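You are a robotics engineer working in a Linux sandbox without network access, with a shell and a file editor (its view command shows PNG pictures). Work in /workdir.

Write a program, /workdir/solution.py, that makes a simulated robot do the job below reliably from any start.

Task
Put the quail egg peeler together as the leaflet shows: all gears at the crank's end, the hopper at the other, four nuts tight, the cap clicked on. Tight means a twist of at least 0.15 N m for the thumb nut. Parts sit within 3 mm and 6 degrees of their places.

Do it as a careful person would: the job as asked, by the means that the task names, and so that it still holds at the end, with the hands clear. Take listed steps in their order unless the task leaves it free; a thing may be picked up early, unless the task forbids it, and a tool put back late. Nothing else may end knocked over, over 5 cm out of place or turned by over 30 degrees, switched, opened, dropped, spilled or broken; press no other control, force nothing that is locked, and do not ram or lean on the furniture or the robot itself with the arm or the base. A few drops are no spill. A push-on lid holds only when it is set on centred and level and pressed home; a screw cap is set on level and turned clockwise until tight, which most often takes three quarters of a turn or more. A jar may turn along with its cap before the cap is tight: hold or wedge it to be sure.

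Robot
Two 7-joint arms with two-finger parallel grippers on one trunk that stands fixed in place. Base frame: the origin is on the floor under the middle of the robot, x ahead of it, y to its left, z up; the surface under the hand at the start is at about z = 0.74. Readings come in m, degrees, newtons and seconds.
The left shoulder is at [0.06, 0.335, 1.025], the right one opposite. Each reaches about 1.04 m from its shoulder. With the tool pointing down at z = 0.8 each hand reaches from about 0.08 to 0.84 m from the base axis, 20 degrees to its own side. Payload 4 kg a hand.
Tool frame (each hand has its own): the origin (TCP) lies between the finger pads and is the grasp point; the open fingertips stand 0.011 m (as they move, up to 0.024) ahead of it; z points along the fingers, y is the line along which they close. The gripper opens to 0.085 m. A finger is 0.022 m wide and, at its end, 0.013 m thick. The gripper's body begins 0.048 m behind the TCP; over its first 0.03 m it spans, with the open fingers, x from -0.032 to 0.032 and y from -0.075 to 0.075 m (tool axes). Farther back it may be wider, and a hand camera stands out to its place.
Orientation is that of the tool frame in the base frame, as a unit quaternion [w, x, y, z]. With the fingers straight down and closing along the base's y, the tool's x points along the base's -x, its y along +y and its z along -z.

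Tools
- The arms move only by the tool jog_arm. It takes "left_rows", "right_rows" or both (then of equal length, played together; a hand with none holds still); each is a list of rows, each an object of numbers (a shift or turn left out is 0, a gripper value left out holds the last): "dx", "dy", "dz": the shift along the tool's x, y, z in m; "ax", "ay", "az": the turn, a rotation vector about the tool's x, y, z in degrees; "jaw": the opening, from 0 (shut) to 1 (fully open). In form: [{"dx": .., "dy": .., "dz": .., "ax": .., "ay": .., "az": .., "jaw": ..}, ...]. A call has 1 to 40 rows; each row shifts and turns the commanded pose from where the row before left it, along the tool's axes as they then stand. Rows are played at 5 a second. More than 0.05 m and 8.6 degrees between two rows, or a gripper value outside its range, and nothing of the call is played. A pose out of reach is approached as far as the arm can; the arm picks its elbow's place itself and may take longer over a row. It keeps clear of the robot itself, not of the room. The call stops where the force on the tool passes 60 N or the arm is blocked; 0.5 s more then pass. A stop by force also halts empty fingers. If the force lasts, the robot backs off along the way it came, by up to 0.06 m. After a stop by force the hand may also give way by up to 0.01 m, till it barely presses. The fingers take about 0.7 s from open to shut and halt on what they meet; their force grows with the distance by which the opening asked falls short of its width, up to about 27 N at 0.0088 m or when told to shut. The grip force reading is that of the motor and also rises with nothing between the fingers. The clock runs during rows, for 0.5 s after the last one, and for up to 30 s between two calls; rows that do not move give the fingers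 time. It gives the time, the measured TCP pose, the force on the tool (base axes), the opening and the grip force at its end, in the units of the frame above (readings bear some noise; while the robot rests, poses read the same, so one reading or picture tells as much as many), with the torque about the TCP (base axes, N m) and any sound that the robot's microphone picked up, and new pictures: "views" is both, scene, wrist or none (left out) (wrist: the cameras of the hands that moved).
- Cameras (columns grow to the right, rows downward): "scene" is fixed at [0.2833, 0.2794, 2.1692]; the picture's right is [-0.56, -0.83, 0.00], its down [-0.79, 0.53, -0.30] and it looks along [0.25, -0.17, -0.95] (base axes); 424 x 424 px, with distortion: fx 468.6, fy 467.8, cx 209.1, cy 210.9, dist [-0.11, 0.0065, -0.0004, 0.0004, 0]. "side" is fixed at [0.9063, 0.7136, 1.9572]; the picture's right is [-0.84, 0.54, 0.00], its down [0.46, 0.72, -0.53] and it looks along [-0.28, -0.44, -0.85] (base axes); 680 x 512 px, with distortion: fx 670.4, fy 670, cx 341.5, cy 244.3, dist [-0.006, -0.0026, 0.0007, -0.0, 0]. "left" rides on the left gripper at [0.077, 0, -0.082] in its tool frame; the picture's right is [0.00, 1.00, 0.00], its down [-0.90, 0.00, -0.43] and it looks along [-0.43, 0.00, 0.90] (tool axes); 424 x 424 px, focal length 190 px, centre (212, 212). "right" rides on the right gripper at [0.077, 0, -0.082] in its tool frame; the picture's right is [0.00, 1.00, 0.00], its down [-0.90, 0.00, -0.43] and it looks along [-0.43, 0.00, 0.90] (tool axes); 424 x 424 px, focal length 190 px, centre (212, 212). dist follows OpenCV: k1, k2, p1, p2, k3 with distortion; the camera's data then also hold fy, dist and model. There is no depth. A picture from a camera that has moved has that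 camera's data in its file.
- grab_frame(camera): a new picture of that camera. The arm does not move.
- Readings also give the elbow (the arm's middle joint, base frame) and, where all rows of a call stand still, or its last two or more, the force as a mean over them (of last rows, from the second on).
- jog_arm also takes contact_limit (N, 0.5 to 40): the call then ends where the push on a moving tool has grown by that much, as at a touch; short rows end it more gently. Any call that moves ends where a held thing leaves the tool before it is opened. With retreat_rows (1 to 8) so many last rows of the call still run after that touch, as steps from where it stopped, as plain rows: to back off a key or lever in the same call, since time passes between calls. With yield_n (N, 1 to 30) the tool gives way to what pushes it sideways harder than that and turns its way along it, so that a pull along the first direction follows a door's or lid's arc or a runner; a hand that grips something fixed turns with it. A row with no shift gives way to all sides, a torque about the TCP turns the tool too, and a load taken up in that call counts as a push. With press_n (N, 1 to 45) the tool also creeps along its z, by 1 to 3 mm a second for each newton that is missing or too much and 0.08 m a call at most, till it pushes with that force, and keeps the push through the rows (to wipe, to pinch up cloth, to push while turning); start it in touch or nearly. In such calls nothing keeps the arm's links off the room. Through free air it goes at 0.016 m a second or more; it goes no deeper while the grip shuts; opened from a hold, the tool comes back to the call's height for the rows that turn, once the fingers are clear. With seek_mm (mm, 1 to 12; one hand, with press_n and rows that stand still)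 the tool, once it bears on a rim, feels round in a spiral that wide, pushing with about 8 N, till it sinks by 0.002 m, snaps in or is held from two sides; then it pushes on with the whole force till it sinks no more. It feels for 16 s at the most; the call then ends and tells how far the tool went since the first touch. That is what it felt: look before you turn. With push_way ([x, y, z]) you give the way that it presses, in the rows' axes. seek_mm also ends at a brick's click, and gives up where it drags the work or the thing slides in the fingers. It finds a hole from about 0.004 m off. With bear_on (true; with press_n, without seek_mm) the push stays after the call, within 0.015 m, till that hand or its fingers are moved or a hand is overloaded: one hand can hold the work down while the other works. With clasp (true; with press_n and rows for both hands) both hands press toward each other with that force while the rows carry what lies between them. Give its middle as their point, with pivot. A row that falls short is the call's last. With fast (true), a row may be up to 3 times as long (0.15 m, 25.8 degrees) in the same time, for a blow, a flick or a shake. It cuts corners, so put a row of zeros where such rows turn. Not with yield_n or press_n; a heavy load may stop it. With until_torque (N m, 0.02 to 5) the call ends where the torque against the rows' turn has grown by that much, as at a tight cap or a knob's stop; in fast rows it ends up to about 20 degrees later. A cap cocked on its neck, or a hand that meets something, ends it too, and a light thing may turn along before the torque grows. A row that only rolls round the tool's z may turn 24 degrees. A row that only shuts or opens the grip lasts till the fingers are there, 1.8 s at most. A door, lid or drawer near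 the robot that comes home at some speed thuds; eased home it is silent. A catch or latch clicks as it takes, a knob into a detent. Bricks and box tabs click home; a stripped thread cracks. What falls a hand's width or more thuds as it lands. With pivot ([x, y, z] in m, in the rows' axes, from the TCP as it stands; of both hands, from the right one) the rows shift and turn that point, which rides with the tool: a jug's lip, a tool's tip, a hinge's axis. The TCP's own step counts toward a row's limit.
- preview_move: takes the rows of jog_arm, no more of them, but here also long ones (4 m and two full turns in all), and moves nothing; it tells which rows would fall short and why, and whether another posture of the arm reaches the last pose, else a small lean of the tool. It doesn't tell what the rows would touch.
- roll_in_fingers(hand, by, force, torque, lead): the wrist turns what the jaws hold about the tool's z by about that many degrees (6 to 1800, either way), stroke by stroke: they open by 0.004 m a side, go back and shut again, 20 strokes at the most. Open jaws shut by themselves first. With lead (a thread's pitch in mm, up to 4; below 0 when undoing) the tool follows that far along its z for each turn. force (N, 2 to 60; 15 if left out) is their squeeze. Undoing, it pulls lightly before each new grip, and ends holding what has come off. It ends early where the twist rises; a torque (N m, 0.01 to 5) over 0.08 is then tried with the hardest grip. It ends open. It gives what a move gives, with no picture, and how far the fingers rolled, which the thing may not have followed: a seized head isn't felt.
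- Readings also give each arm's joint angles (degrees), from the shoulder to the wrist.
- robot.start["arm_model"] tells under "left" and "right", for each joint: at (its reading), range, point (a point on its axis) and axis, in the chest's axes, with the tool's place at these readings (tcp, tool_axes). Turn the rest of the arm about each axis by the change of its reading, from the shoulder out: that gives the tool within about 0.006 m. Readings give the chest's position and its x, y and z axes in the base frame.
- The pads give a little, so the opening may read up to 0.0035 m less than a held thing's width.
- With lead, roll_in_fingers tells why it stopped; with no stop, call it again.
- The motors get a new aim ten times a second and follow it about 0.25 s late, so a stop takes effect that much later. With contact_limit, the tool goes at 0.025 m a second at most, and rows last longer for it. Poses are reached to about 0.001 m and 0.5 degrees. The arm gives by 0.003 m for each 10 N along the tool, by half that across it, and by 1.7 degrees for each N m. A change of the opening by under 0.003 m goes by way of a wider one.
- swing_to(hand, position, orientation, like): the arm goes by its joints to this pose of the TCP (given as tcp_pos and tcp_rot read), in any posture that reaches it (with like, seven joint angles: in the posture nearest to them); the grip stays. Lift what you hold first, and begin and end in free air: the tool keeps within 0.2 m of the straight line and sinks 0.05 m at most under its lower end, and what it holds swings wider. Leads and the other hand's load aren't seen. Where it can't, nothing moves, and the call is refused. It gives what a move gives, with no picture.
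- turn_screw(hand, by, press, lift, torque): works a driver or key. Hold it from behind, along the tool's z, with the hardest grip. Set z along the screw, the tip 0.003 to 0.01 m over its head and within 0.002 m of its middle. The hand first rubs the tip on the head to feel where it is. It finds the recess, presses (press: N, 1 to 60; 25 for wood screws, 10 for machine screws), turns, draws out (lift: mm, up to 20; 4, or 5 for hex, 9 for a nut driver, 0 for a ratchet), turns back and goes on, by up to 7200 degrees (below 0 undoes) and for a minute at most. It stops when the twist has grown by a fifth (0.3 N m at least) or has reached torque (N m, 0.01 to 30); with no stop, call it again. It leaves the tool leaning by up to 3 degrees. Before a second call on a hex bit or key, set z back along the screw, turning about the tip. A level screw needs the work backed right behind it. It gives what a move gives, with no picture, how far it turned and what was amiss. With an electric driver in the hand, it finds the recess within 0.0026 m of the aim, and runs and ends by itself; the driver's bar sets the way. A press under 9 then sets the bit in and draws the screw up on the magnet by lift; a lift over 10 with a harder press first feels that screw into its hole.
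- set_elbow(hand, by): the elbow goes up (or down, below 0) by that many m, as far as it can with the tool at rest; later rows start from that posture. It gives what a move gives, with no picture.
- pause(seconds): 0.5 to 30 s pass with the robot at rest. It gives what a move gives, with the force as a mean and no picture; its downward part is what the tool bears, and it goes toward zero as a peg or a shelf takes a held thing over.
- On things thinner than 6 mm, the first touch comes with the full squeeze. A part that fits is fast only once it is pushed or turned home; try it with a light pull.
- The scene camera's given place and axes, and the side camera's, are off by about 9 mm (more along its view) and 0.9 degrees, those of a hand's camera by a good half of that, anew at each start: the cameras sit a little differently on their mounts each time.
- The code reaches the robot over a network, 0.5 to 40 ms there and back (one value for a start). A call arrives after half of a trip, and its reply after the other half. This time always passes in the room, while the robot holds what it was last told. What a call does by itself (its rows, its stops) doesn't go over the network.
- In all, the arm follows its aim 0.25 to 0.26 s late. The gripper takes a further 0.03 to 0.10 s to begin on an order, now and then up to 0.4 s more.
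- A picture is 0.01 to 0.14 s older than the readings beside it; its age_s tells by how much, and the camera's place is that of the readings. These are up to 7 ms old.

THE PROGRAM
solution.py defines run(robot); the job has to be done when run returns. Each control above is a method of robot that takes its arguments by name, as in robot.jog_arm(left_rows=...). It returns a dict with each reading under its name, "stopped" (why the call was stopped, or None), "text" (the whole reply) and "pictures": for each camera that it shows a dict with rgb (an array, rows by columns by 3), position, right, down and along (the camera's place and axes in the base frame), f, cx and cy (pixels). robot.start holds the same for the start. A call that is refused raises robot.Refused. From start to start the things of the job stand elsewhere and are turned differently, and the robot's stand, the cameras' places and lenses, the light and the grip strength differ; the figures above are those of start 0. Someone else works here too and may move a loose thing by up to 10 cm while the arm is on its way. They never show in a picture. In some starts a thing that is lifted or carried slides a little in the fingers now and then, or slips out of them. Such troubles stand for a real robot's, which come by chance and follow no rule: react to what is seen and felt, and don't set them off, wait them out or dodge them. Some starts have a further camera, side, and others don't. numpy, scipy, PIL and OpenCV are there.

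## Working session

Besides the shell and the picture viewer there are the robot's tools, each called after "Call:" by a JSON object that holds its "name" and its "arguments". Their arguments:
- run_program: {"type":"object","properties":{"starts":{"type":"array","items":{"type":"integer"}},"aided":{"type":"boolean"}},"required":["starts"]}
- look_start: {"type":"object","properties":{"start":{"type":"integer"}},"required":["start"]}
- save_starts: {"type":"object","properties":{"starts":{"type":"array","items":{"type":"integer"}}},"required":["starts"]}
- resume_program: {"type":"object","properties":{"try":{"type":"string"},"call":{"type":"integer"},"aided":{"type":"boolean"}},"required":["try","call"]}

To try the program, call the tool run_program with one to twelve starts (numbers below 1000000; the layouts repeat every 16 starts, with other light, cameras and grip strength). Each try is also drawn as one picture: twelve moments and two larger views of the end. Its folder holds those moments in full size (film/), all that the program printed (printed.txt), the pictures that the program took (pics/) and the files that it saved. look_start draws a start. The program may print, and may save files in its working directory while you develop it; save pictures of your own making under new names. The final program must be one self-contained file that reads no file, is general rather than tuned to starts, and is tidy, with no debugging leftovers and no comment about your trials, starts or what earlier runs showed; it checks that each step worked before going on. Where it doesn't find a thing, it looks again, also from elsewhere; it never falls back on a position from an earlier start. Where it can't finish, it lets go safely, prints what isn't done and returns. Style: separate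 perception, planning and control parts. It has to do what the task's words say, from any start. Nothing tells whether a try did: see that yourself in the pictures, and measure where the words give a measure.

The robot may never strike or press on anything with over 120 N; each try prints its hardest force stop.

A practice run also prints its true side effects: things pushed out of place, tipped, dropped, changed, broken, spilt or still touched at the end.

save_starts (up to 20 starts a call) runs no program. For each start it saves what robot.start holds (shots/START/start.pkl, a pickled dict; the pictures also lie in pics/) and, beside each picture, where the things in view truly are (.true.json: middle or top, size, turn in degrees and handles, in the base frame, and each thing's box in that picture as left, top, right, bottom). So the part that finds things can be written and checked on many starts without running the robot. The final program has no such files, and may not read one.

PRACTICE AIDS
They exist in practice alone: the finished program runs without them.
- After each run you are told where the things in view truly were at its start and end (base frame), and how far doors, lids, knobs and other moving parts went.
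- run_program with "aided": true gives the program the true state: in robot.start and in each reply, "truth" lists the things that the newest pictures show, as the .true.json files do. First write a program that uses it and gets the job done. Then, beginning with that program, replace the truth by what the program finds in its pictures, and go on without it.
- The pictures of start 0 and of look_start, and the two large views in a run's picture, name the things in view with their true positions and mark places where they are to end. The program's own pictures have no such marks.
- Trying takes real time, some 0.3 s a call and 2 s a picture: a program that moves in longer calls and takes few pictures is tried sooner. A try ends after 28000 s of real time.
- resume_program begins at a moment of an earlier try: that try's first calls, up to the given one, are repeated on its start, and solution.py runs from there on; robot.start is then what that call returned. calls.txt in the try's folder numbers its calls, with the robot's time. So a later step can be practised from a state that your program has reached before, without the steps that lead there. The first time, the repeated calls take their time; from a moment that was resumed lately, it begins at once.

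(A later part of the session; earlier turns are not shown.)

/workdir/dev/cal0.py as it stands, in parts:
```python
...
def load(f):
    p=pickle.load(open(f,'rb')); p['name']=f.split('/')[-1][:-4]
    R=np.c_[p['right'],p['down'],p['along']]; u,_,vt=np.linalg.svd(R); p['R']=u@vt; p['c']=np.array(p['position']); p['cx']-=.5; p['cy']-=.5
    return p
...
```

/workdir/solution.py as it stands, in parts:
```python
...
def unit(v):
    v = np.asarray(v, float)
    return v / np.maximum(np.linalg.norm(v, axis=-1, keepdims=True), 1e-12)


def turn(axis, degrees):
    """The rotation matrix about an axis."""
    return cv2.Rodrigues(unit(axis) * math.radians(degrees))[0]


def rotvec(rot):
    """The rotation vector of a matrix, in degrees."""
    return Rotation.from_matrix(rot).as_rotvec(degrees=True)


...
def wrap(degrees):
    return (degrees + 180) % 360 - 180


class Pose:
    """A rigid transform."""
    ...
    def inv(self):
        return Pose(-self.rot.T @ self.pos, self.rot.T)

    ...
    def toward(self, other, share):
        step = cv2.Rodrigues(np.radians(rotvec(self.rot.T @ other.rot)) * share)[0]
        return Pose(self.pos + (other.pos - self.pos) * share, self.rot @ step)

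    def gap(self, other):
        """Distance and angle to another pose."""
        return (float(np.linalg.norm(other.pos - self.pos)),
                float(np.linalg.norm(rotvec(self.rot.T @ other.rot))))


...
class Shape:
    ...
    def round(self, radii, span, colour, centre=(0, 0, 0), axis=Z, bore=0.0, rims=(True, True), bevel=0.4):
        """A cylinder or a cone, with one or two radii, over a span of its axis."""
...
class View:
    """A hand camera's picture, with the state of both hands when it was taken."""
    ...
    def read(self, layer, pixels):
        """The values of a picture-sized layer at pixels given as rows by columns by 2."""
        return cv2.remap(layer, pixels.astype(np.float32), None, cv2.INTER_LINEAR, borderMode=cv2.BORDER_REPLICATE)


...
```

View /workdir/v/a.png

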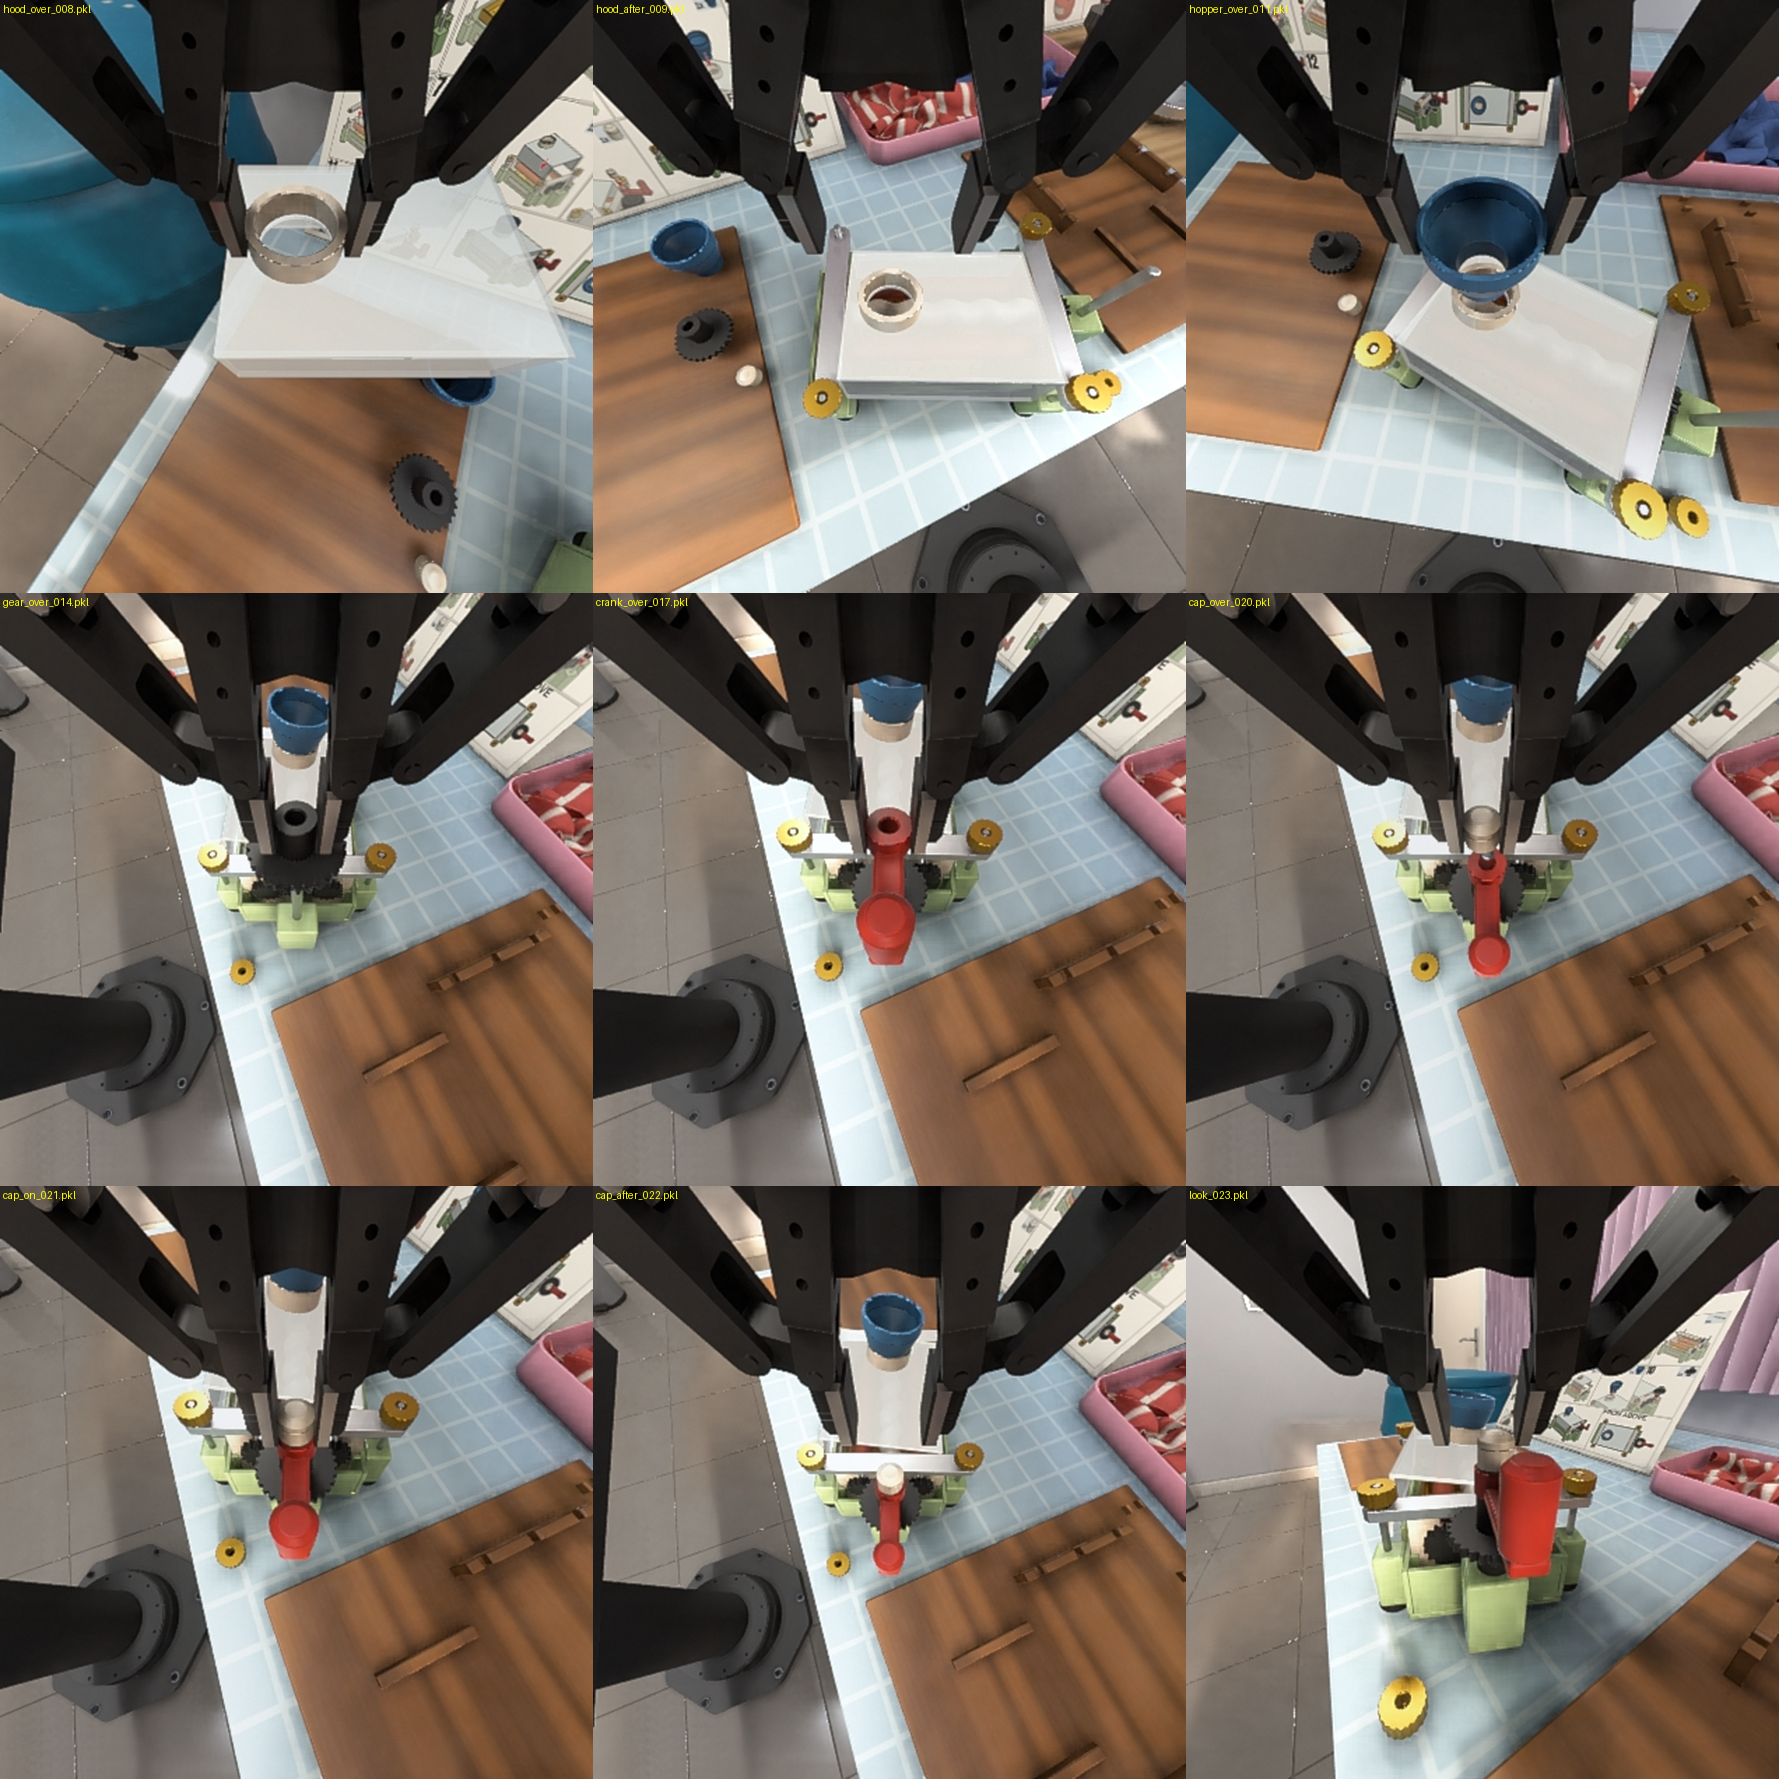

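```bash
cd /workdir && cat > src/e_reach.py <<'E'


# =============================================================================
# Planning
# =============================================================================

class Reach:
    """What one arm can do, judged for a posture with its elbow up."""

    LONGEST, MOST_BEND, LEAST_BEND, MOST_ROLL = 0.731, 112.0, 15.0, 163.0

    def __init__(self, model, chest):
        points = chest(np.array(model['point']))
        self.shoulder = points[1]
        self.upper, self.fore = (np.linalg.norm(points[b] - points[a]) for a, b in ((1, 3), (3, 5)))
        self.hand = np.linalg.norm(chest(np.array(model['tcp'])) - points[5])

    def _wrist(self, pos, way):
        """The arm's stretch, the wrist's bend and the axis of that bend, for tool places and ways."""
        span = pos - way * self.hand - self.shoulder
        stretch = np.linalg.norm(span, axis=-1)
        line = unit(span)
        cos = np.clip((stretch ** 2 + self.fore ** 2 - self.upper ** 2) / (2 * stretch * self.fore), -1, 1)[..., None]
        forearm = line * cos - unit(Z - line * line[..., 2:]) * np.sqrt(1 - cos ** 2)
        bend = np.degrees(np.arccos(np.clip((forearm * way).sum(-1), -1, 1)))
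        return stretch, bend, unit(np.cross(forearm, way))

    def posture(self, pos, rot):
        """Stretch, bend and the roll of the last joint, which grows as the tool turns about its z."""
        stretch, bend, axis = self._wrist(pos, rot[..., 2])
        return stretch, bend, np.degrees(np.arctan2(-(axis * rot[..., 0]).sum(-1), -(axis * rot[..., 1]).sum(-1)))

    def pose(self, pos, way, roll):
        way = unit(way)
        across = turn(way, roll) @ -self._wrist(pos, way)[2]
        return Pose(pos, np.c_[np.cross(across, way), across, way])

    def strain(self, pos, rot):
        """A cost that rises toward the arm's limits, and is endless beyond them."""
        stretch, bend, roll = self.posture(pos, rot)
        cost = (np.maximum(stretch - 0.68, 0) / 0.025) ** 2 + (np.maximum(np.abs(roll) - 125, 0) / 20) ** 2
        cost += (np.maximum(bend - 100, 0) / 8) ** 2 + (np.maximum(35 - bend, 0) / 10) ** 2
        able = (stretch < self.LONGEST) & (bend < self.MOST_BEND) & (bend > self.LEAST_BEND)
        return np.where(able & (np.abs(roll) < self.MOST_ROLL) & (stretch > 0.33), cost, np.inf)

    def leaned(self, pose, about=None, longest=0.722):
        """The pose, leaned about a point by as little as brings it within reach."""
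        about = pose.pos if about is None else about
        for _ in range(90):
            stretch, bend, _ = self._wrist(pose.pos, pose.rot[:, 2])
            if stretch < longest and bend < self.MOST_BEND:
                break
            pose = pose.turned(turn(np.cross(pose.rot[:, 2], about - self.shoulder), 0.5), about)
        return pose

    def sweep(self, start, roll, goal):
        """Poses along a straight way on which the last joint goes from its roll to the goal's."""
        first, last = (float(self.posture(p.pos, p.rot)[2]) for p in (start, goal))
        first = roll + wrap(first - roll)
        count = math.ceil(max(start.gap(goal)[0] / 0.044, abs(last - first) / 7.5, start.gap(goal)[1] / 7.5, 1))
        return [self.leaned(self.pose(start.pos + (goal.pos - start.pos) * t,
                                      start.rot[:, 2] * (1 - t) + goal.rot[:, 2] * t, first + (last - first) * t))
                for t in np.arange(1, count) / count] + [goal]
E
cat > src/g_control.py <<'E'


# =============================================================================
# Control
# =============================================================================

HANDS = ('left', 'right')
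OPEN = 0.085
STILL = {'dx': 0.0}


def steps(start, poses, length=0.048, degrees=8.4):
    """The rows that lead through some poses."""
    rows = []
    for goal in poses:
        distance, turned = start.gap(goal)
        count, before = max(1, math.ceil(distance / length), math.ceil(turned / degrees)), start
        for k in range(1, count + 1):
            pose = start.toward(goal, k / count)
            change = before.inv() @ pose
            rows.append(dict(zip(('dx', 'dy', 'dz', 'ax', 'ay', 'az'), map(float, [*change.pos, *rotvec(change.rot)]))))
            before = pose
        start = goal
    return rows


def jaw(width):
    return {'jaw': float(np.clip(width / OPEN, 0, 1))}


def rolls(degrees, step=24.0):
    count = max(1, math.ceil(abs(degrees) / step))
    return [{'az': float(degrees) / count}] * count


class Rig:
    """The robot with its latest readings."""

    def __init__(self, robot):
        self.robot, self.state = robot, robot.start
        chest = Pose(self.state['chest position'], np.transpose(self.state['chest axes']))
        self.reach = {hand: Reach(self.state['arm_model'][hand], chest) for hand in HANDS}
        self.mounts = {hand: Pose() for hand in HANDS}
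        self.heard = ''

    def tool(self, hand):
        return Pose(self.state[hand + '_tcp_pos'],
                    Rotation.from_quat(np.roll(self.state[hand + '_tcp_rot'], -1)).as_matrix())

    def tools(self):
        return {hand: self.tool(hand) for hand in HANDS}

    def width(self, hand):
        return max(self.state[hand + '_width'], 0.0)

    def force(self, hand):
        return np.array(self.state[hand + '_ft_force'])

    def roll(self, hand):
        return self.state[hand + '_joint angles'][6] * (1 if hand == 'left' else -1)

    def look(self, hand):
        picture = self.robot.grab_frame(camera=hand)['pictures'][hand]
        return View(picture, hand, self.tools(), {h: self.width(h) for h in HANDS}, self.mounts)

    def play(self, rows, **options):
        """Plays rows, given for each hand that moves. Returns why they stopped, if they did."""
        count = max(len(r) for r in rows.values())
        for first in range(0, count, 40):
            parts = {hand + '_rows': (r + [STILL] * (count - len(r)))[first:first + 40] for hand, r in rows.items()}
            self.state = self.robot.jog_arm(**parts, **options)
            self.heard += str(self.state.get('heard', ''))
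            if self.state['stopped']:
                return self.state['stopped']
        return None

    def move(self, hand, poses, width=None, length=0.048, settle=1, **options):
        rows = steps(self.tool(hand), poses, length)
        if width is not None:
            rows[0].update(jaw(width))
        return self.play({hand: rows + [STILL] * settle}, **options)

    def grip(self, hand, width):
        return self.play({hand: [jaw(width)]})
E
cat > dev/x7.py <<'E'

import pickle, time
DOWN = np.diag([-1., 1., -1.])
CAMERA = Pose([0.077, 0, -0.082], Rotation.from_matrix(np.array([[0, 1, 0], [-0.9025, 0, -0.4306], [-0.4306, 0, 0.9025]]).T).as_matrix())
def run(robot):
    t00 = time.time(); print('wall', time.strftime('%H:%M:%S'))
    rig = Rig(robot); n = [0]
    def snap(h, name):
        pic = dict(robot.grab_frame(camera=h)['pictures'][h]); n[0] += 1
        pickle.dump(dict(pic, hand=h, tools={k: (t.pos, t.rot) for k, t in rig.tools().items()}, widths={k: rig.width(k) for k in HANDS}), open(f'{name}_{n[0]:03d}.pkl', 'wb'))
    def go(goals):
        s = rig.play({h: steps(rig.tool(h), rig.reach[h].sweep(rig.tool(h), rig.roll(h), g)) + [STILL] * 2 for h, g in goals.items()})
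        for h, g in goals.items():
            d, a = rig.tool(h).gap(g)
            print(h, round(rig.state['time_s'], 1), round(d * 1000, 1), round(a, 1), np.round(rig.reach[h].posture(g.pos, g.rot), 3), round(rig.roll(h)), rig.state[h + '_joint angles'][5], s or '')
    def cam(h, x, y): 
        R = turn(Z, 90 if h == 'left' else -90) @ DOWN
        return Pose(np.array([x, y, 1.085]) - R @ CAMERA.pos, R)
    T = [t for t in robot.start['truth'] if 'housing' in t['name']][0]
    c = np.array([*T['centre'][:2], .78])
    go({'left': cam('left', .58, .33), 'right': cam('right', .55, .02)}); snap('left', 'survey'); snap('right', 'survey')
    go({'left': cam('left', .55, -.02), 'right': cam('right', .58, -.27)}); snap('left', 'survey'); snap('right', 'survey')
    for h, o in (('left', 'right'), ('right', 'left')):
        r = rig.reach[h]; first = True
        for roll, pitch in ((-125, 22), (-45, -15), (45, -15), (125, 22))[::1 if rig.roll(h) < 0 else -1]:
            p = r.pose(c + Z * .2, -Z, roll); p = Pose(p.pos, p.rot @ turn(Y, -pitch))
            for i in range(6):
                ray = p.rot @ CAMERA.rot @ unit([0, -.3, 1]); p = r.leaned(Pose(c - ray * .25 - p.rot @ CAMERA.pos, p.rot))
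            g = {h: p}
            if first: g[o] = rig.reach[o].pose(np.array([.3, .55 if o == 'left' else -.55, 1.02]), -Z, 60 if o == 'left' else -60)
            if first and h == 'right': go({o: g.pop(o)})
            go(g); snap(h, 'cal'); first = False
    print('wall', time.strftime('%H:%M:%S'), round(time.time() - t00))
E
cat src/a_*.py src/b_*.py src/c_*.py src/e_*.py src/g_*.py dev/x7.py > solution.py; python - <<'E'
import pickle,numpy as np
exec(open('/workdir/solution.py').read())
class R: start=pickle.load(open('/workdir/shots/0/start.pkl','rb'))
rig=Rig(R)
for h in HANDS:
    t=rig.tool(h); r=rig.reach[h]; print(r.shoulder,r.upper,r.fore,r.hand,r.posture(t.pos,t.rot),rig.roll(h), r.pose(t.pos,t.rot[:,2],r.posture(t.pos,t.rot)[2]).gap(t), r.posture(t.pos,t.rot@turn(Z,10))[2])
E
```

```text
[0.05996584 0.33552404 1.0247    ] 0.420750731757447 0.31443493030835357 0.30950008077544655 (np.float64(0.590744073702347), np.float64(77.63634614278013), np.float64(156.77521932687984)) 141.5 (0.0, 1.8584842531327273e-14) 166.77521932687984
[ 0.05683368 -0.33407732  1.0247    ] 0.42084956673447876 0.31449191694360606 0.3095000807754468 (np.float64(0.547495260011293), np.float64(80.42124087100888), np.float64(-171.6760995504925)) -141.3 (0.0, 1.0029515002021055e-14) -161.6760995504925
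```

```bash
cd /workdir && ls && ls src dev runs && wc -l src/*.py && cat src/a_geometry.py src/b_shapes.py
```

```text
dev
pics
runs
shots
solution.py
src
start0
v
dev:
base.py
cal0.py
cal_start0.pkl
dims.py
e1.py
e2.py
e3.py
lib.py
meas.py
mk.sh
mont.py
mounts0.pkl
t1.py
t2.py
t3.py
t4.py
t5.py
t6.py
t7.py
x1.py
x2.py
x3.py
x4.py
x5.py
x6.py
x7.py
xbase.py

runs:
002_start13
003_start0
004_start0
005_start0
006_start0
007_start0
008_start0
009_start0
010_start0
011_start0
012_start0

src:
a_geometry.py
b_shapes.py
c_vision.py
e_reach.py
g_control.py
  253 src/a_geometry.py
  144 src/b_shapes.py
  166 src/c_vision.py
   63 src/e_reach.py
   84 src/g_control.py
  710 total
"""Puts the quail egg peeler together in the order of its leaflet.

The file has five parts: geometry (poses and the shapes of the parts),
perception (fitting those shapes to the hand cameras' pictures), planning
(grips, reach and free room), control (moving the arms) and the job itself.
Lengths are in metres and angles in degrees; only the shapes are drawn in mm.
"""
import itertools
import math

import cv2
import numpy as np
from scipy.spatial.transform import Rotation

# =============================================================================
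# Geometry
# =============================================================================

MM = 0.001
X, Y, Z = np.eye(3)


def unit(v):
    v = np.asarray(v, float)
    return v / np.maximum(np.linalg.norm(v, axis=-1, keepdims=True), 1e-12)


def turn(axis, degrees):
    """The rotation matrix about an axis."""
    return cv2.Rodrigues(unit(axis) * math.radians(degrees))[0]


def rotvec(rot):
    """The rotation vector of a matrix, in degrees."""
    return Rotation.from_matrix(rot).as_rotvec(degrees=True)


def angle(a, b):
    return math.degrees(math.acos(np.clip(unit(a) @ unit(b), -1, 1)))


def align(a, b):
    """The least rotation that takes the direction a to b."""
    axis = np.cross(a, b)
    if np.linalg.norm(axis) < 1e-9:
        axis = np.cross(a, X if abs(unit(a)[0]) < 0.9 else Y)
    return turn(axis, angle(a, b))


def heading(v):
    return math.degrees(math.atan2(v[1], v[0]))


def wrap(degrees):
    return (degrees + 180) % 360 - 180


class Pose:
    """A rigid transform."""

    def __init__(self, pos=(0, 0, 0), rot=None):
        self.pos = np.array(pos, float)
        self.rot = np.eye(3) if rot is None else np.array(rot, float)

    def __matmul__(self, other):
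        return Pose(self.pos + self.rot @ other.pos, self.rot @ other.rot)

    def __call__(self, points):
        return np.asarray(points) @ self.rot.T + self.pos

    def inv(self):
        return Pose(-self.rot.T @ self.pos, self.rot.T)

    def shifted(self, by):
        return Pose(self.pos + by, self.rot)

    def turned(self, rot, about=None):
        about = self.pos if about is None else about
        return Pose(about + rot @ (self.pos - about), rot @ self.rot)

    def toward(self, other, share):
        step = cv2.Rodrigues(np.radians(rotvec(self.rot.T @ other.rot)) * share)[0]
        return Pose(self.pos + (other.pos - self.pos) * share, self.rot @ step)

    def gap(self, other):
        """Distance and angle to another pose."""
        return (float(np.linalg.norm(other.pos - self.pos)),
                float(np.linalg.norm(rotvec(self.rot.T @ other.rot))))


def at(x=0.0, y=0.0, z=0.0, yaw=0.0):
    """A level pose, given in mm."""
    return Pose(np.array([x, y, z]) * MM, turn(Z, yaw))


class Shape:
    """A union of convex solids, with sample points on its edges and its skin."""

    def __init__(self):
        self.hulls, self.corners, self.hull_colour = [], [], []
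        self.edges, self.limbs, self.skin = [], [], []

    def _solid(self, normals, points, corners, colour):
        normals = unit(normals)
        self.hulls.append(np.c_[normals, -(normals * points).sum(1) * MM])
        self.corners.append(np.array(corners) * MM)
        self.hull_colour.append(colour)

    def _edge(self, point, tangent, n1, n2, bevel, colour):
        self.edges.append([*(point * MM), *tangent, *n1, *n2, bevel * MM, len(self.hulls) - 1, colour])

    def _line(self, a, b, n1, n2, bevel, colour):
        length = np.linalg.norm(b - a)
        count = round(length / (4 if length < 60 else 6))
        for t in (np.arange(count) + 0.5) / max(count, 1):
            self._edge(a + (b - a) * t, (b - a) / length, n1, n2, bevel, colour)

    def _face(self, corners, normal, colour):
        a, u, v = corners[0], corners[1] - corners[0], corners[-1] - corners[0]
        sides = np.linalg.norm(u), np.linalg.norm(v)
        if min(sides) >= 5:
            nu, nv = (max(1, round(s / max(7, math.sqrt(sides[0] * sides[1]) / 7))) for s in sides)
            for i, j in itertools.product(range(nu), range(nv)):
                self.skin.append([*((a + u * (i + 0.5) / nu + v * (j + 0.5) / nv) * MM), *normal, colour])

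    def prism(self, outline, low, high, colour, axes=(X, Y, Z), bevel=0.4, marked=True):
        """A convex, anticlockwise outline in the first two axes, drawn out along the third."""
        u, v, w = axes
        ring = np.array([a * u + b * v for a, b in outline])
        after = np.roll(ring, -1, 0)
        sides = unit(np.cross(after - ring, np.cross(u, v)))
        self._solid(np.r_[sides, [w, -w]], np.r_[ring, [w * high, w * low]],
                    np.r_[ring + w * low, ring + w * high], colour)
        if not marked:
            return
        for a, b, side, before in zip(ring, after, sides, np.roll(sides, 1, 0)):
            self._line(a + w * high, b + w * high, side, w, bevel, colour)
            self._line(a + w * low, b + w * low, side, -w, bevel, colour)
            self._line(a + w * low, a + w * high, side, before, bevel, colour)
            self._face([a + w * low, b + w * low, a + w * high], side, colour)
        inner = np.array([[f([p[k] for p in outline]) for k in (0, 1)] for f in (min, max)])
        (a0, b0), (a1, b1) = inner
        for level, normal in ((high, w), (low, -w)):
            self._face([a * u + b * v + w * level for a, b in ((a0, b0), (a1, b0), (a0, b1))], normal, colour)

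    def box(self, xs, ys, zs, colour, **style):
        (x0, x1), (y0, y1) = sorted(xs), sorted(ys)
        self.prism([(x0, y0), (x1, y0), (x1, y1), (x0, y1)], min(zs), max(zs), colour, **style)

    def _circle(self, centre, axis, radius, n1, n2, bevel, colour):
        """A round edge; its two normals are given as (outward, along the axis)."""
        for out in self._spokes(axis, int(np.clip(radius * 2.4, 12, 40))):
            self._edge(centre + out * radius, np.cross(axis, out), out * n1[0] + axis * n1[1],
                       out * n2[0] + axis * n2[1], bevel, colour)

    @staticmethod
    def _spokes(axis, count):
        u = unit(np.cross(axis, Y))
        t = np.arange(count)[:, None] * 2 * math.pi / count
        return np.cos(t) * u + np.sin(t) * np.cross(axis, u)

    def round(self, radii, span, colour, centre=(0, 0, 0), axis=Z, bore=0.0, rims=(True, True), bevel=0.4):
        """A cylinder or a cone, with one or two radii, over a span of its axis."""
        (r0, r1), (h0, h1), centre = np.broadcast_to(radii, 2), span, np.array(centre, float)
        slope = (r1 - r0) / (h1 - h0)
        side, spokes = unit([1, -slope]), self._spokes(axis, 12)
        low, high = centre + axis * h0, centre + axis * h1
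        self._solid(np.r_[spokes * side[0] + axis * side[1], [axis, -axis]],
                    np.r_[low + spokes * r0 * 0.96, [high, low]],
                    np.r_[low + spokes * r0, high + spokes * r1], colour)
        for end, radius, way, shown in ((low, r0, -1, rims[0]), (high, r1, 1, rims[1])):
            if shown:
                self._circle(end, axis, radius, side, (0, way), bevel, colour)
                if bore:
                    self._circle(end, axis, bore, (0, way), (0, way), 0, colour)
                if radius - bore > 3.5:
                    self.skin += [[*((end + s * (radius + bore) / 2) * MM), *(axis * way), colour] for s in spokes]
        count = max(2, round((h1 - h0) / 4))
        for k in range(count):
            t = (k + 0.5) / count
            mid, radius = low + (high - low) * t, r0 + (r1 - r0) * t
            self.limbs.append([*(mid * MM), *axis, radius * MM, slope, len(self.hulls) - 1, colour])
            if radius > 5 and k % 2 == count // 2 % 2:
                self.skin += [[*((mid + s * radius) * MM), *(s * side[0] + axis * side[1]), colour] for s in spokes]

    def hole(self, centre, axis, radius, colour):
        self._circle(np.array(centre, float), axis, radius, (0, 1), (0, 1), 0, colour)

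    def finish(self):
        """Freezes the shape and drops the samples that lie where two solids join."""
        self.planes = np.concatenate(self.hulls).astype(np.float32)
        self.firsts = np.cumsum([0] + [len(h) for h in self.hulls[:-1]])
        self.points = np.concatenate(self.corners)
        self.middle = (self.points.min(0) + self.points.max(0)) / 2
        self.radius = float(np.linalg.norm(self.points - self.middle, axis=1).max())
        self.edges = np.array(self.edges).reshape(-1, 15)
        self.limbs = np.array(self.limbs).reshape(-1, 10)
        self.skin = np.array(self.skin).reshape(-1, 7)
        if len(self.edges):
            p, n1, n2 = self.edges[:, :3], self.edges[:, 6:9], self.edges[:, 9:12]
            joined = np.zeros(len(p), bool)
            for probe in (n1 - n2, n2 - n1, n1 + n2):
                inside = self.depths(p + unit(probe) * 0.4 * MM) < 0
                inside[np.arange(len(p)), self.edges[:, 13].astype(int)] = False
                joined |= (inside & (np.array(self.hull_colour) == self.edges[:, 14:15])).any(1)
            self.edges = self.edges[~joined]
            self.skin = self.skin[self.depths(self.skin[:, :3] + self.skin[:, 3:6] * MM).min(1) > 0]
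        return self

    def depths(self, points):
        """How far each point lies outside each solid (below 0: inside)."""
        heights = points.astype(np.float32) @ self.planes[:, :3].T + self.planes[:, 3]
        return np.maximum.reduceat(heights, self.firsts, axis=1)

    def blocks(self, points, eye):
        """Which of the sight lines from the points to the eye pass through the shape."""
        rays = eye - points
        share = np.clip(((self.middle - points) * rays).sum(1) / (rays * rays).sum(1), 0, 1)
        near = np.linalg.norm(points + rays * share[:, None] - self.middle, axis=1) < self.radius
        hidden = np.zeros(len(points), bool)
        if near.any():
            height = points[near].astype(np.float32) @ self.planes[:, :3].T + self.planes[:, 3]
            rise = rays[near].astype(np.float32) @ self.planes[:, :3].T
            cross = -height / np.where(np.abs(rise) < 1e-9, 1e-9, rise)
            enter = np.maximum.reduceat(np.where(rise < -1e-9, cross, 0), self.firsts, axis=1)
            leave = np.minimum.reduceat(np.where(rise < -1e-9, 1, cross), self.firsts, axis=1)
            hidden[near] = (np.maximum(enter, 0) < np.minimum(leave, 1)).any(1)
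        return hidden

    def outline(self, eye):
        """The edge samples that face an eye: points, tangents, outward ways, whether each is
        a silhouette, and the solids and colours they belong to."""
        e, m = self.edges, self.limbs
        p, t, n1, n2 = e[:, :3], e[:, 3:6], e[:, 6:9], e[:, 9:12]
        sight = unit(eye - p)
        f1, f2 = (n1 * sight).sum(1), (n2 * sight).sum(1)
        rim = np.minimum(f1, f2) < 0.03
        mid, across = unit(n1 + n2), unit(np.cross(t, sight))
        out = np.where(rim[:, None], across * np.sign((across * mid).sum(1))[:, None], mid)
        p = p + (out - mid / (mid * n1).sum(1)[:, None]) * e[:, 12:13]
        keep = (np.maximum(f1, f2) > 0.03) & (np.abs((t * sight).sum(1)) < 0.97)
        found = [(p[keep], t[keep], out[keep], rim[keep], e[keep, 13:15])]
        centre, axis, radius, slope = m[:, :3], m[:, 3:6], m[:, 6:7], m[:, 7:8]
        along = ((eye - centre) * axis).sum(1, keepdims=True)
        flat = eye - centre - along * axis
        cos = (radius + slope * along) / np.maximum(np.linalg.norm(flat, axis=1, keepdims=True), 1e-9)
        keep = np.abs(cos[:, 0]) < 0.85
        for way in (-1, 1):
            out = unit(flat) * cos + np.cross(axis, unit(flat)) * way * np.sqrt(np.clip(1 - cos ** 2, 0, 1))
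            found.append(((centre + out * radius)[keep], unit(axis + slope * out)[keep], out[keep],
                          np.ones(keep.sum(), bool), m[keep, 8:10]))
        return [np.concatenate(column) for column in zip(*found)]


GREEN, YELLOW, WHITE, ORANGE, STEEL, BRASS, CLEAR, BLUE, BLACK, RED, WOOD = range(11)
SIGNS = (-1, 1)
STUD_X, STUD_Y, STUD_TOP = 85.0, 68.0, 98.0
POST_X, POST_TOP, POST_FOOT = 124.0, 132.0, 60.0
FLOOR, RIM, RING_X = 10.0, 48.0, -40.0


def housing_shape():
    s = Shape()
    s.box((-110, 110), (-56, 56), (7, FLOOR), GREEN)
    for sx in SIGNS:
        s.box((-110, 110), (52 * sx, 55.8 * sx), (FLOOR, RIM), GREEN)
        s.box((106 * sx, 110 * sx), (-52, 52), (FLOOR, RIM), GREEN)
        s.box((-70, 70), (57.3 * sx, 61 * sx), (40, 54.5), GREEN)
        for sy in SIGNS:
            for rib in (76.5, 93.5):
                s.box(((rib - 2) * sx, (rib + 2) * sx), (46.2 * sy, 52 * sy), (FLOOR, RIM), GREEN)
            s.box((74 * sx, 96 * sx), (56 * sy, 78 * sy), (3.6, RIM), GREEN, bevel=3)
            s.round(12.9, (0, 3.6), BLACK, (STUD_X * sx, STUD_Y * sy, 0), rims=(True, False))
            s.round(2.85, (RIM, STUD_TOP), STEEL, (STUD_X * sx, STUD_Y * sy, 0), rims=(False, True), bevel=1.8)
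    s.box((110, 140), (-18, 18), (4, POST_FOOT), GREEN, bevel=3.5)
    s.round(3.9, (POST_FOOT, POST_TOP), STEEL, (POST_X, 0, 0), rims=(False, True), bevel=2.2)
    return s.finish()


def basket_shape():
    s = Shape()
    s.box((-73, 73), (-50.5, 50.5), (0, 3), YELLOW)
    for way in SIGNS:
        s.box((-73, 73), (47.7 * way, 50.5 * way), (3, 22), YELLOW)
        s.box((70.2 * way, 73 * way), (-47.7, 47.7), (3, 22), YELLOW)
    s.box((-25, 25), (-4.6, 4.6), (3, 34), YELLOW, bevel=1)
    return s.finish()


def plate_shape():
    s = Shape()
    s.box((-51.5, 51.5), (-6, 6), (0, 45.5), WHITE)
    s.box((-23.6, 23.6), (-6, 6), (45.5, 53.5), WHITE)
    for a, b, foot in ((-51.5, -30.4, 45.5), (-23.6, -3.4, 53.5), (3.4, 23.6, 53.5), (30.4, 51.5, 45.5)):
        left, right = (2 if abs(end) > 50 else 3 for end in (a, b))
        s.prism([(a, foot), (b, foot), (b, 66 - right), (b - right, 66), (a + left, 66), (a, 66 - left)],
                -6, 6, WHITE, axes=(X, Z, Y))
    return s.finish()


def shaft_shape(colour, radius):
    s = Shape()
    s.round(radius, (-76, 76), colour, axis=X, bevel=1)
    s.round(3, (-96, -76), STEEL, axis=X, rims=(True, False))
    s.round(3, (76, 94), STEEL, axis=X, rims=(False, False))
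    s.round(14.2, (94, 102), BLACK, axis=X)
    return s.finish()


def bar_shape():
    s = Shape()
    s.prism([(-74, -9), (74, -9), (78, -5), (78, 5), (74, 9), (-74, 9), (-78, 5), (-78, -5)], 0, 8, STEEL)
    for way in SIGNS:
        s.hole((STUD_Y * way, 0, 8), Z, 3.7, STEEL)
        s.hole((STUD_Y * way, 0, 0), -Z, 3.7, STEEL)
    return s.finish()


def nut_shape():
    s = Shape()
    s.round(6, (0, 4), BRASS, rims=(True, False))
    s.round(11.6, (4, 14), BRASS, bore=3.7)
    return s.finish()


def hood_shape():
    s = Shape()
    s.box((-73.5, 73.5), (-56, 56), (49.2, 52.2), CLEAR)
    for way in SIGNS:
        s.box((-73.5, 73.5), (52.7 * way, 56 * way), (0, 49.2), CLEAR)
    s.round(23, (52.2, 68), WHITE, (RING_X, 0, 0), bore=18.1)
    return s.finish()


def hopper_shape():
    s = Shape()
    s.round(17.1, (0, 15.5), BLUE, rims=(True, False))
    s.round((22, 29), (15.5, 36), BLUE, rims=(True, False))
    s.round(29, (36, 46.8), BLUE, bore=26, rims=(False, True))
    return s.finish()


def gear_shape():
    s = Shape()
    s.round(9.7, (0, 22), BLACK, bore=4.6, rims=(True, False))
    s.round(25.8, (22, 27), BLACK)
    s.round(9.8, (27, 48), BLACK, bore=4.6, rims=(False, True))
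    return s.finish()


def crank_shape():
    s = Shape()
    s.round(10.8, (0, 14), RED, bore=4.4)
    s.box((8, 60), (-6.7, 6.7), (0, 6), RED)
    s.round(8.8, (6, 35.5), RED, (52, 0, 0), rims=(False, True))
    s.round((8.8, 5), (35.5, 38), RED, (52, 0, 0), rims=(False, False))
    return s.finish()


def cap_shape():
    s = Shape()
    s.round(9, (0, 14.2), WHITE)
    s.round((9, 5.1), (14.2, 17.2), WHITE, rims=(False, True))
    return s.finish()


def finger_tip(width):
    """How far the fingertips stand ahead of the TCP at an opening."""
    return math.sqrt(0.0575 ** 2 - (width / 2 - 0.0057) ** 2) - 0.033


def gripper_shape(width, margin=0.0):
    """The gripper in its tool frame, grown by a margin in mm."""
    s, half, tip, m = Shape(), width / 2 / MM, finger_tip(width) / MM, margin

    def link(a, b, radius, reach):
        ring = [(np.array(end) + (radius + m) * np.array([math.cos(t), math.sin(t)]))
                for end in (a, b) for t in np.arange(8) * math.pi / 4]
        s.prism(cv2.convexHull(np.float32(ring))[:, 0].astype(float), -reach - m, reach + m, BLACK,
                axes=(Y, Z, X), marked=False)

    for way in SIGNS:
        s.box((-11 - m, 11 + m), (half * way, (half + 7 + m) * way), (tip - 38, tip + m), BLACK, marked=False)
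        s.box((-8 - m, 8 + m), (half * way, (half + 13 + m) * way), (tip - 45, tip - 1 + m), BLACK, marked=False)
        inner, outer = ((half + 7.5) * way, tip - 44.5), ((half + 25.5) * way, tip - 51)
        link(inner, outer, 6.5, 13.5)
        link(inner, (13.2 * way, -77.5), 6, 19.5)
        link(outer, ((55 + half / 6) * way, -63.5 - half * 0.56), 6.5, 13.5)
    s.box((-32 - m, 32 + m), (-42 - m, 42 + m), (-140, -63 + m), BLACK, marked=False)
    return s.finish()


SHAPES = {'housing': housing_shape(), 'basket': basket_shape(), 'plate': plate_shape(),
          'roller': shaft_shape(ORANGE, 10), 'worm': shaft_shape(WHITE, 10.5), 'bar': bar_shape(),
          'nut': nut_shape(), 'hood': hood_shape(), 'hopper': hopper_shape(), 'gear': gear_shape(),
          'crank': crank_shape(), 'cap': cap_shape()}
```

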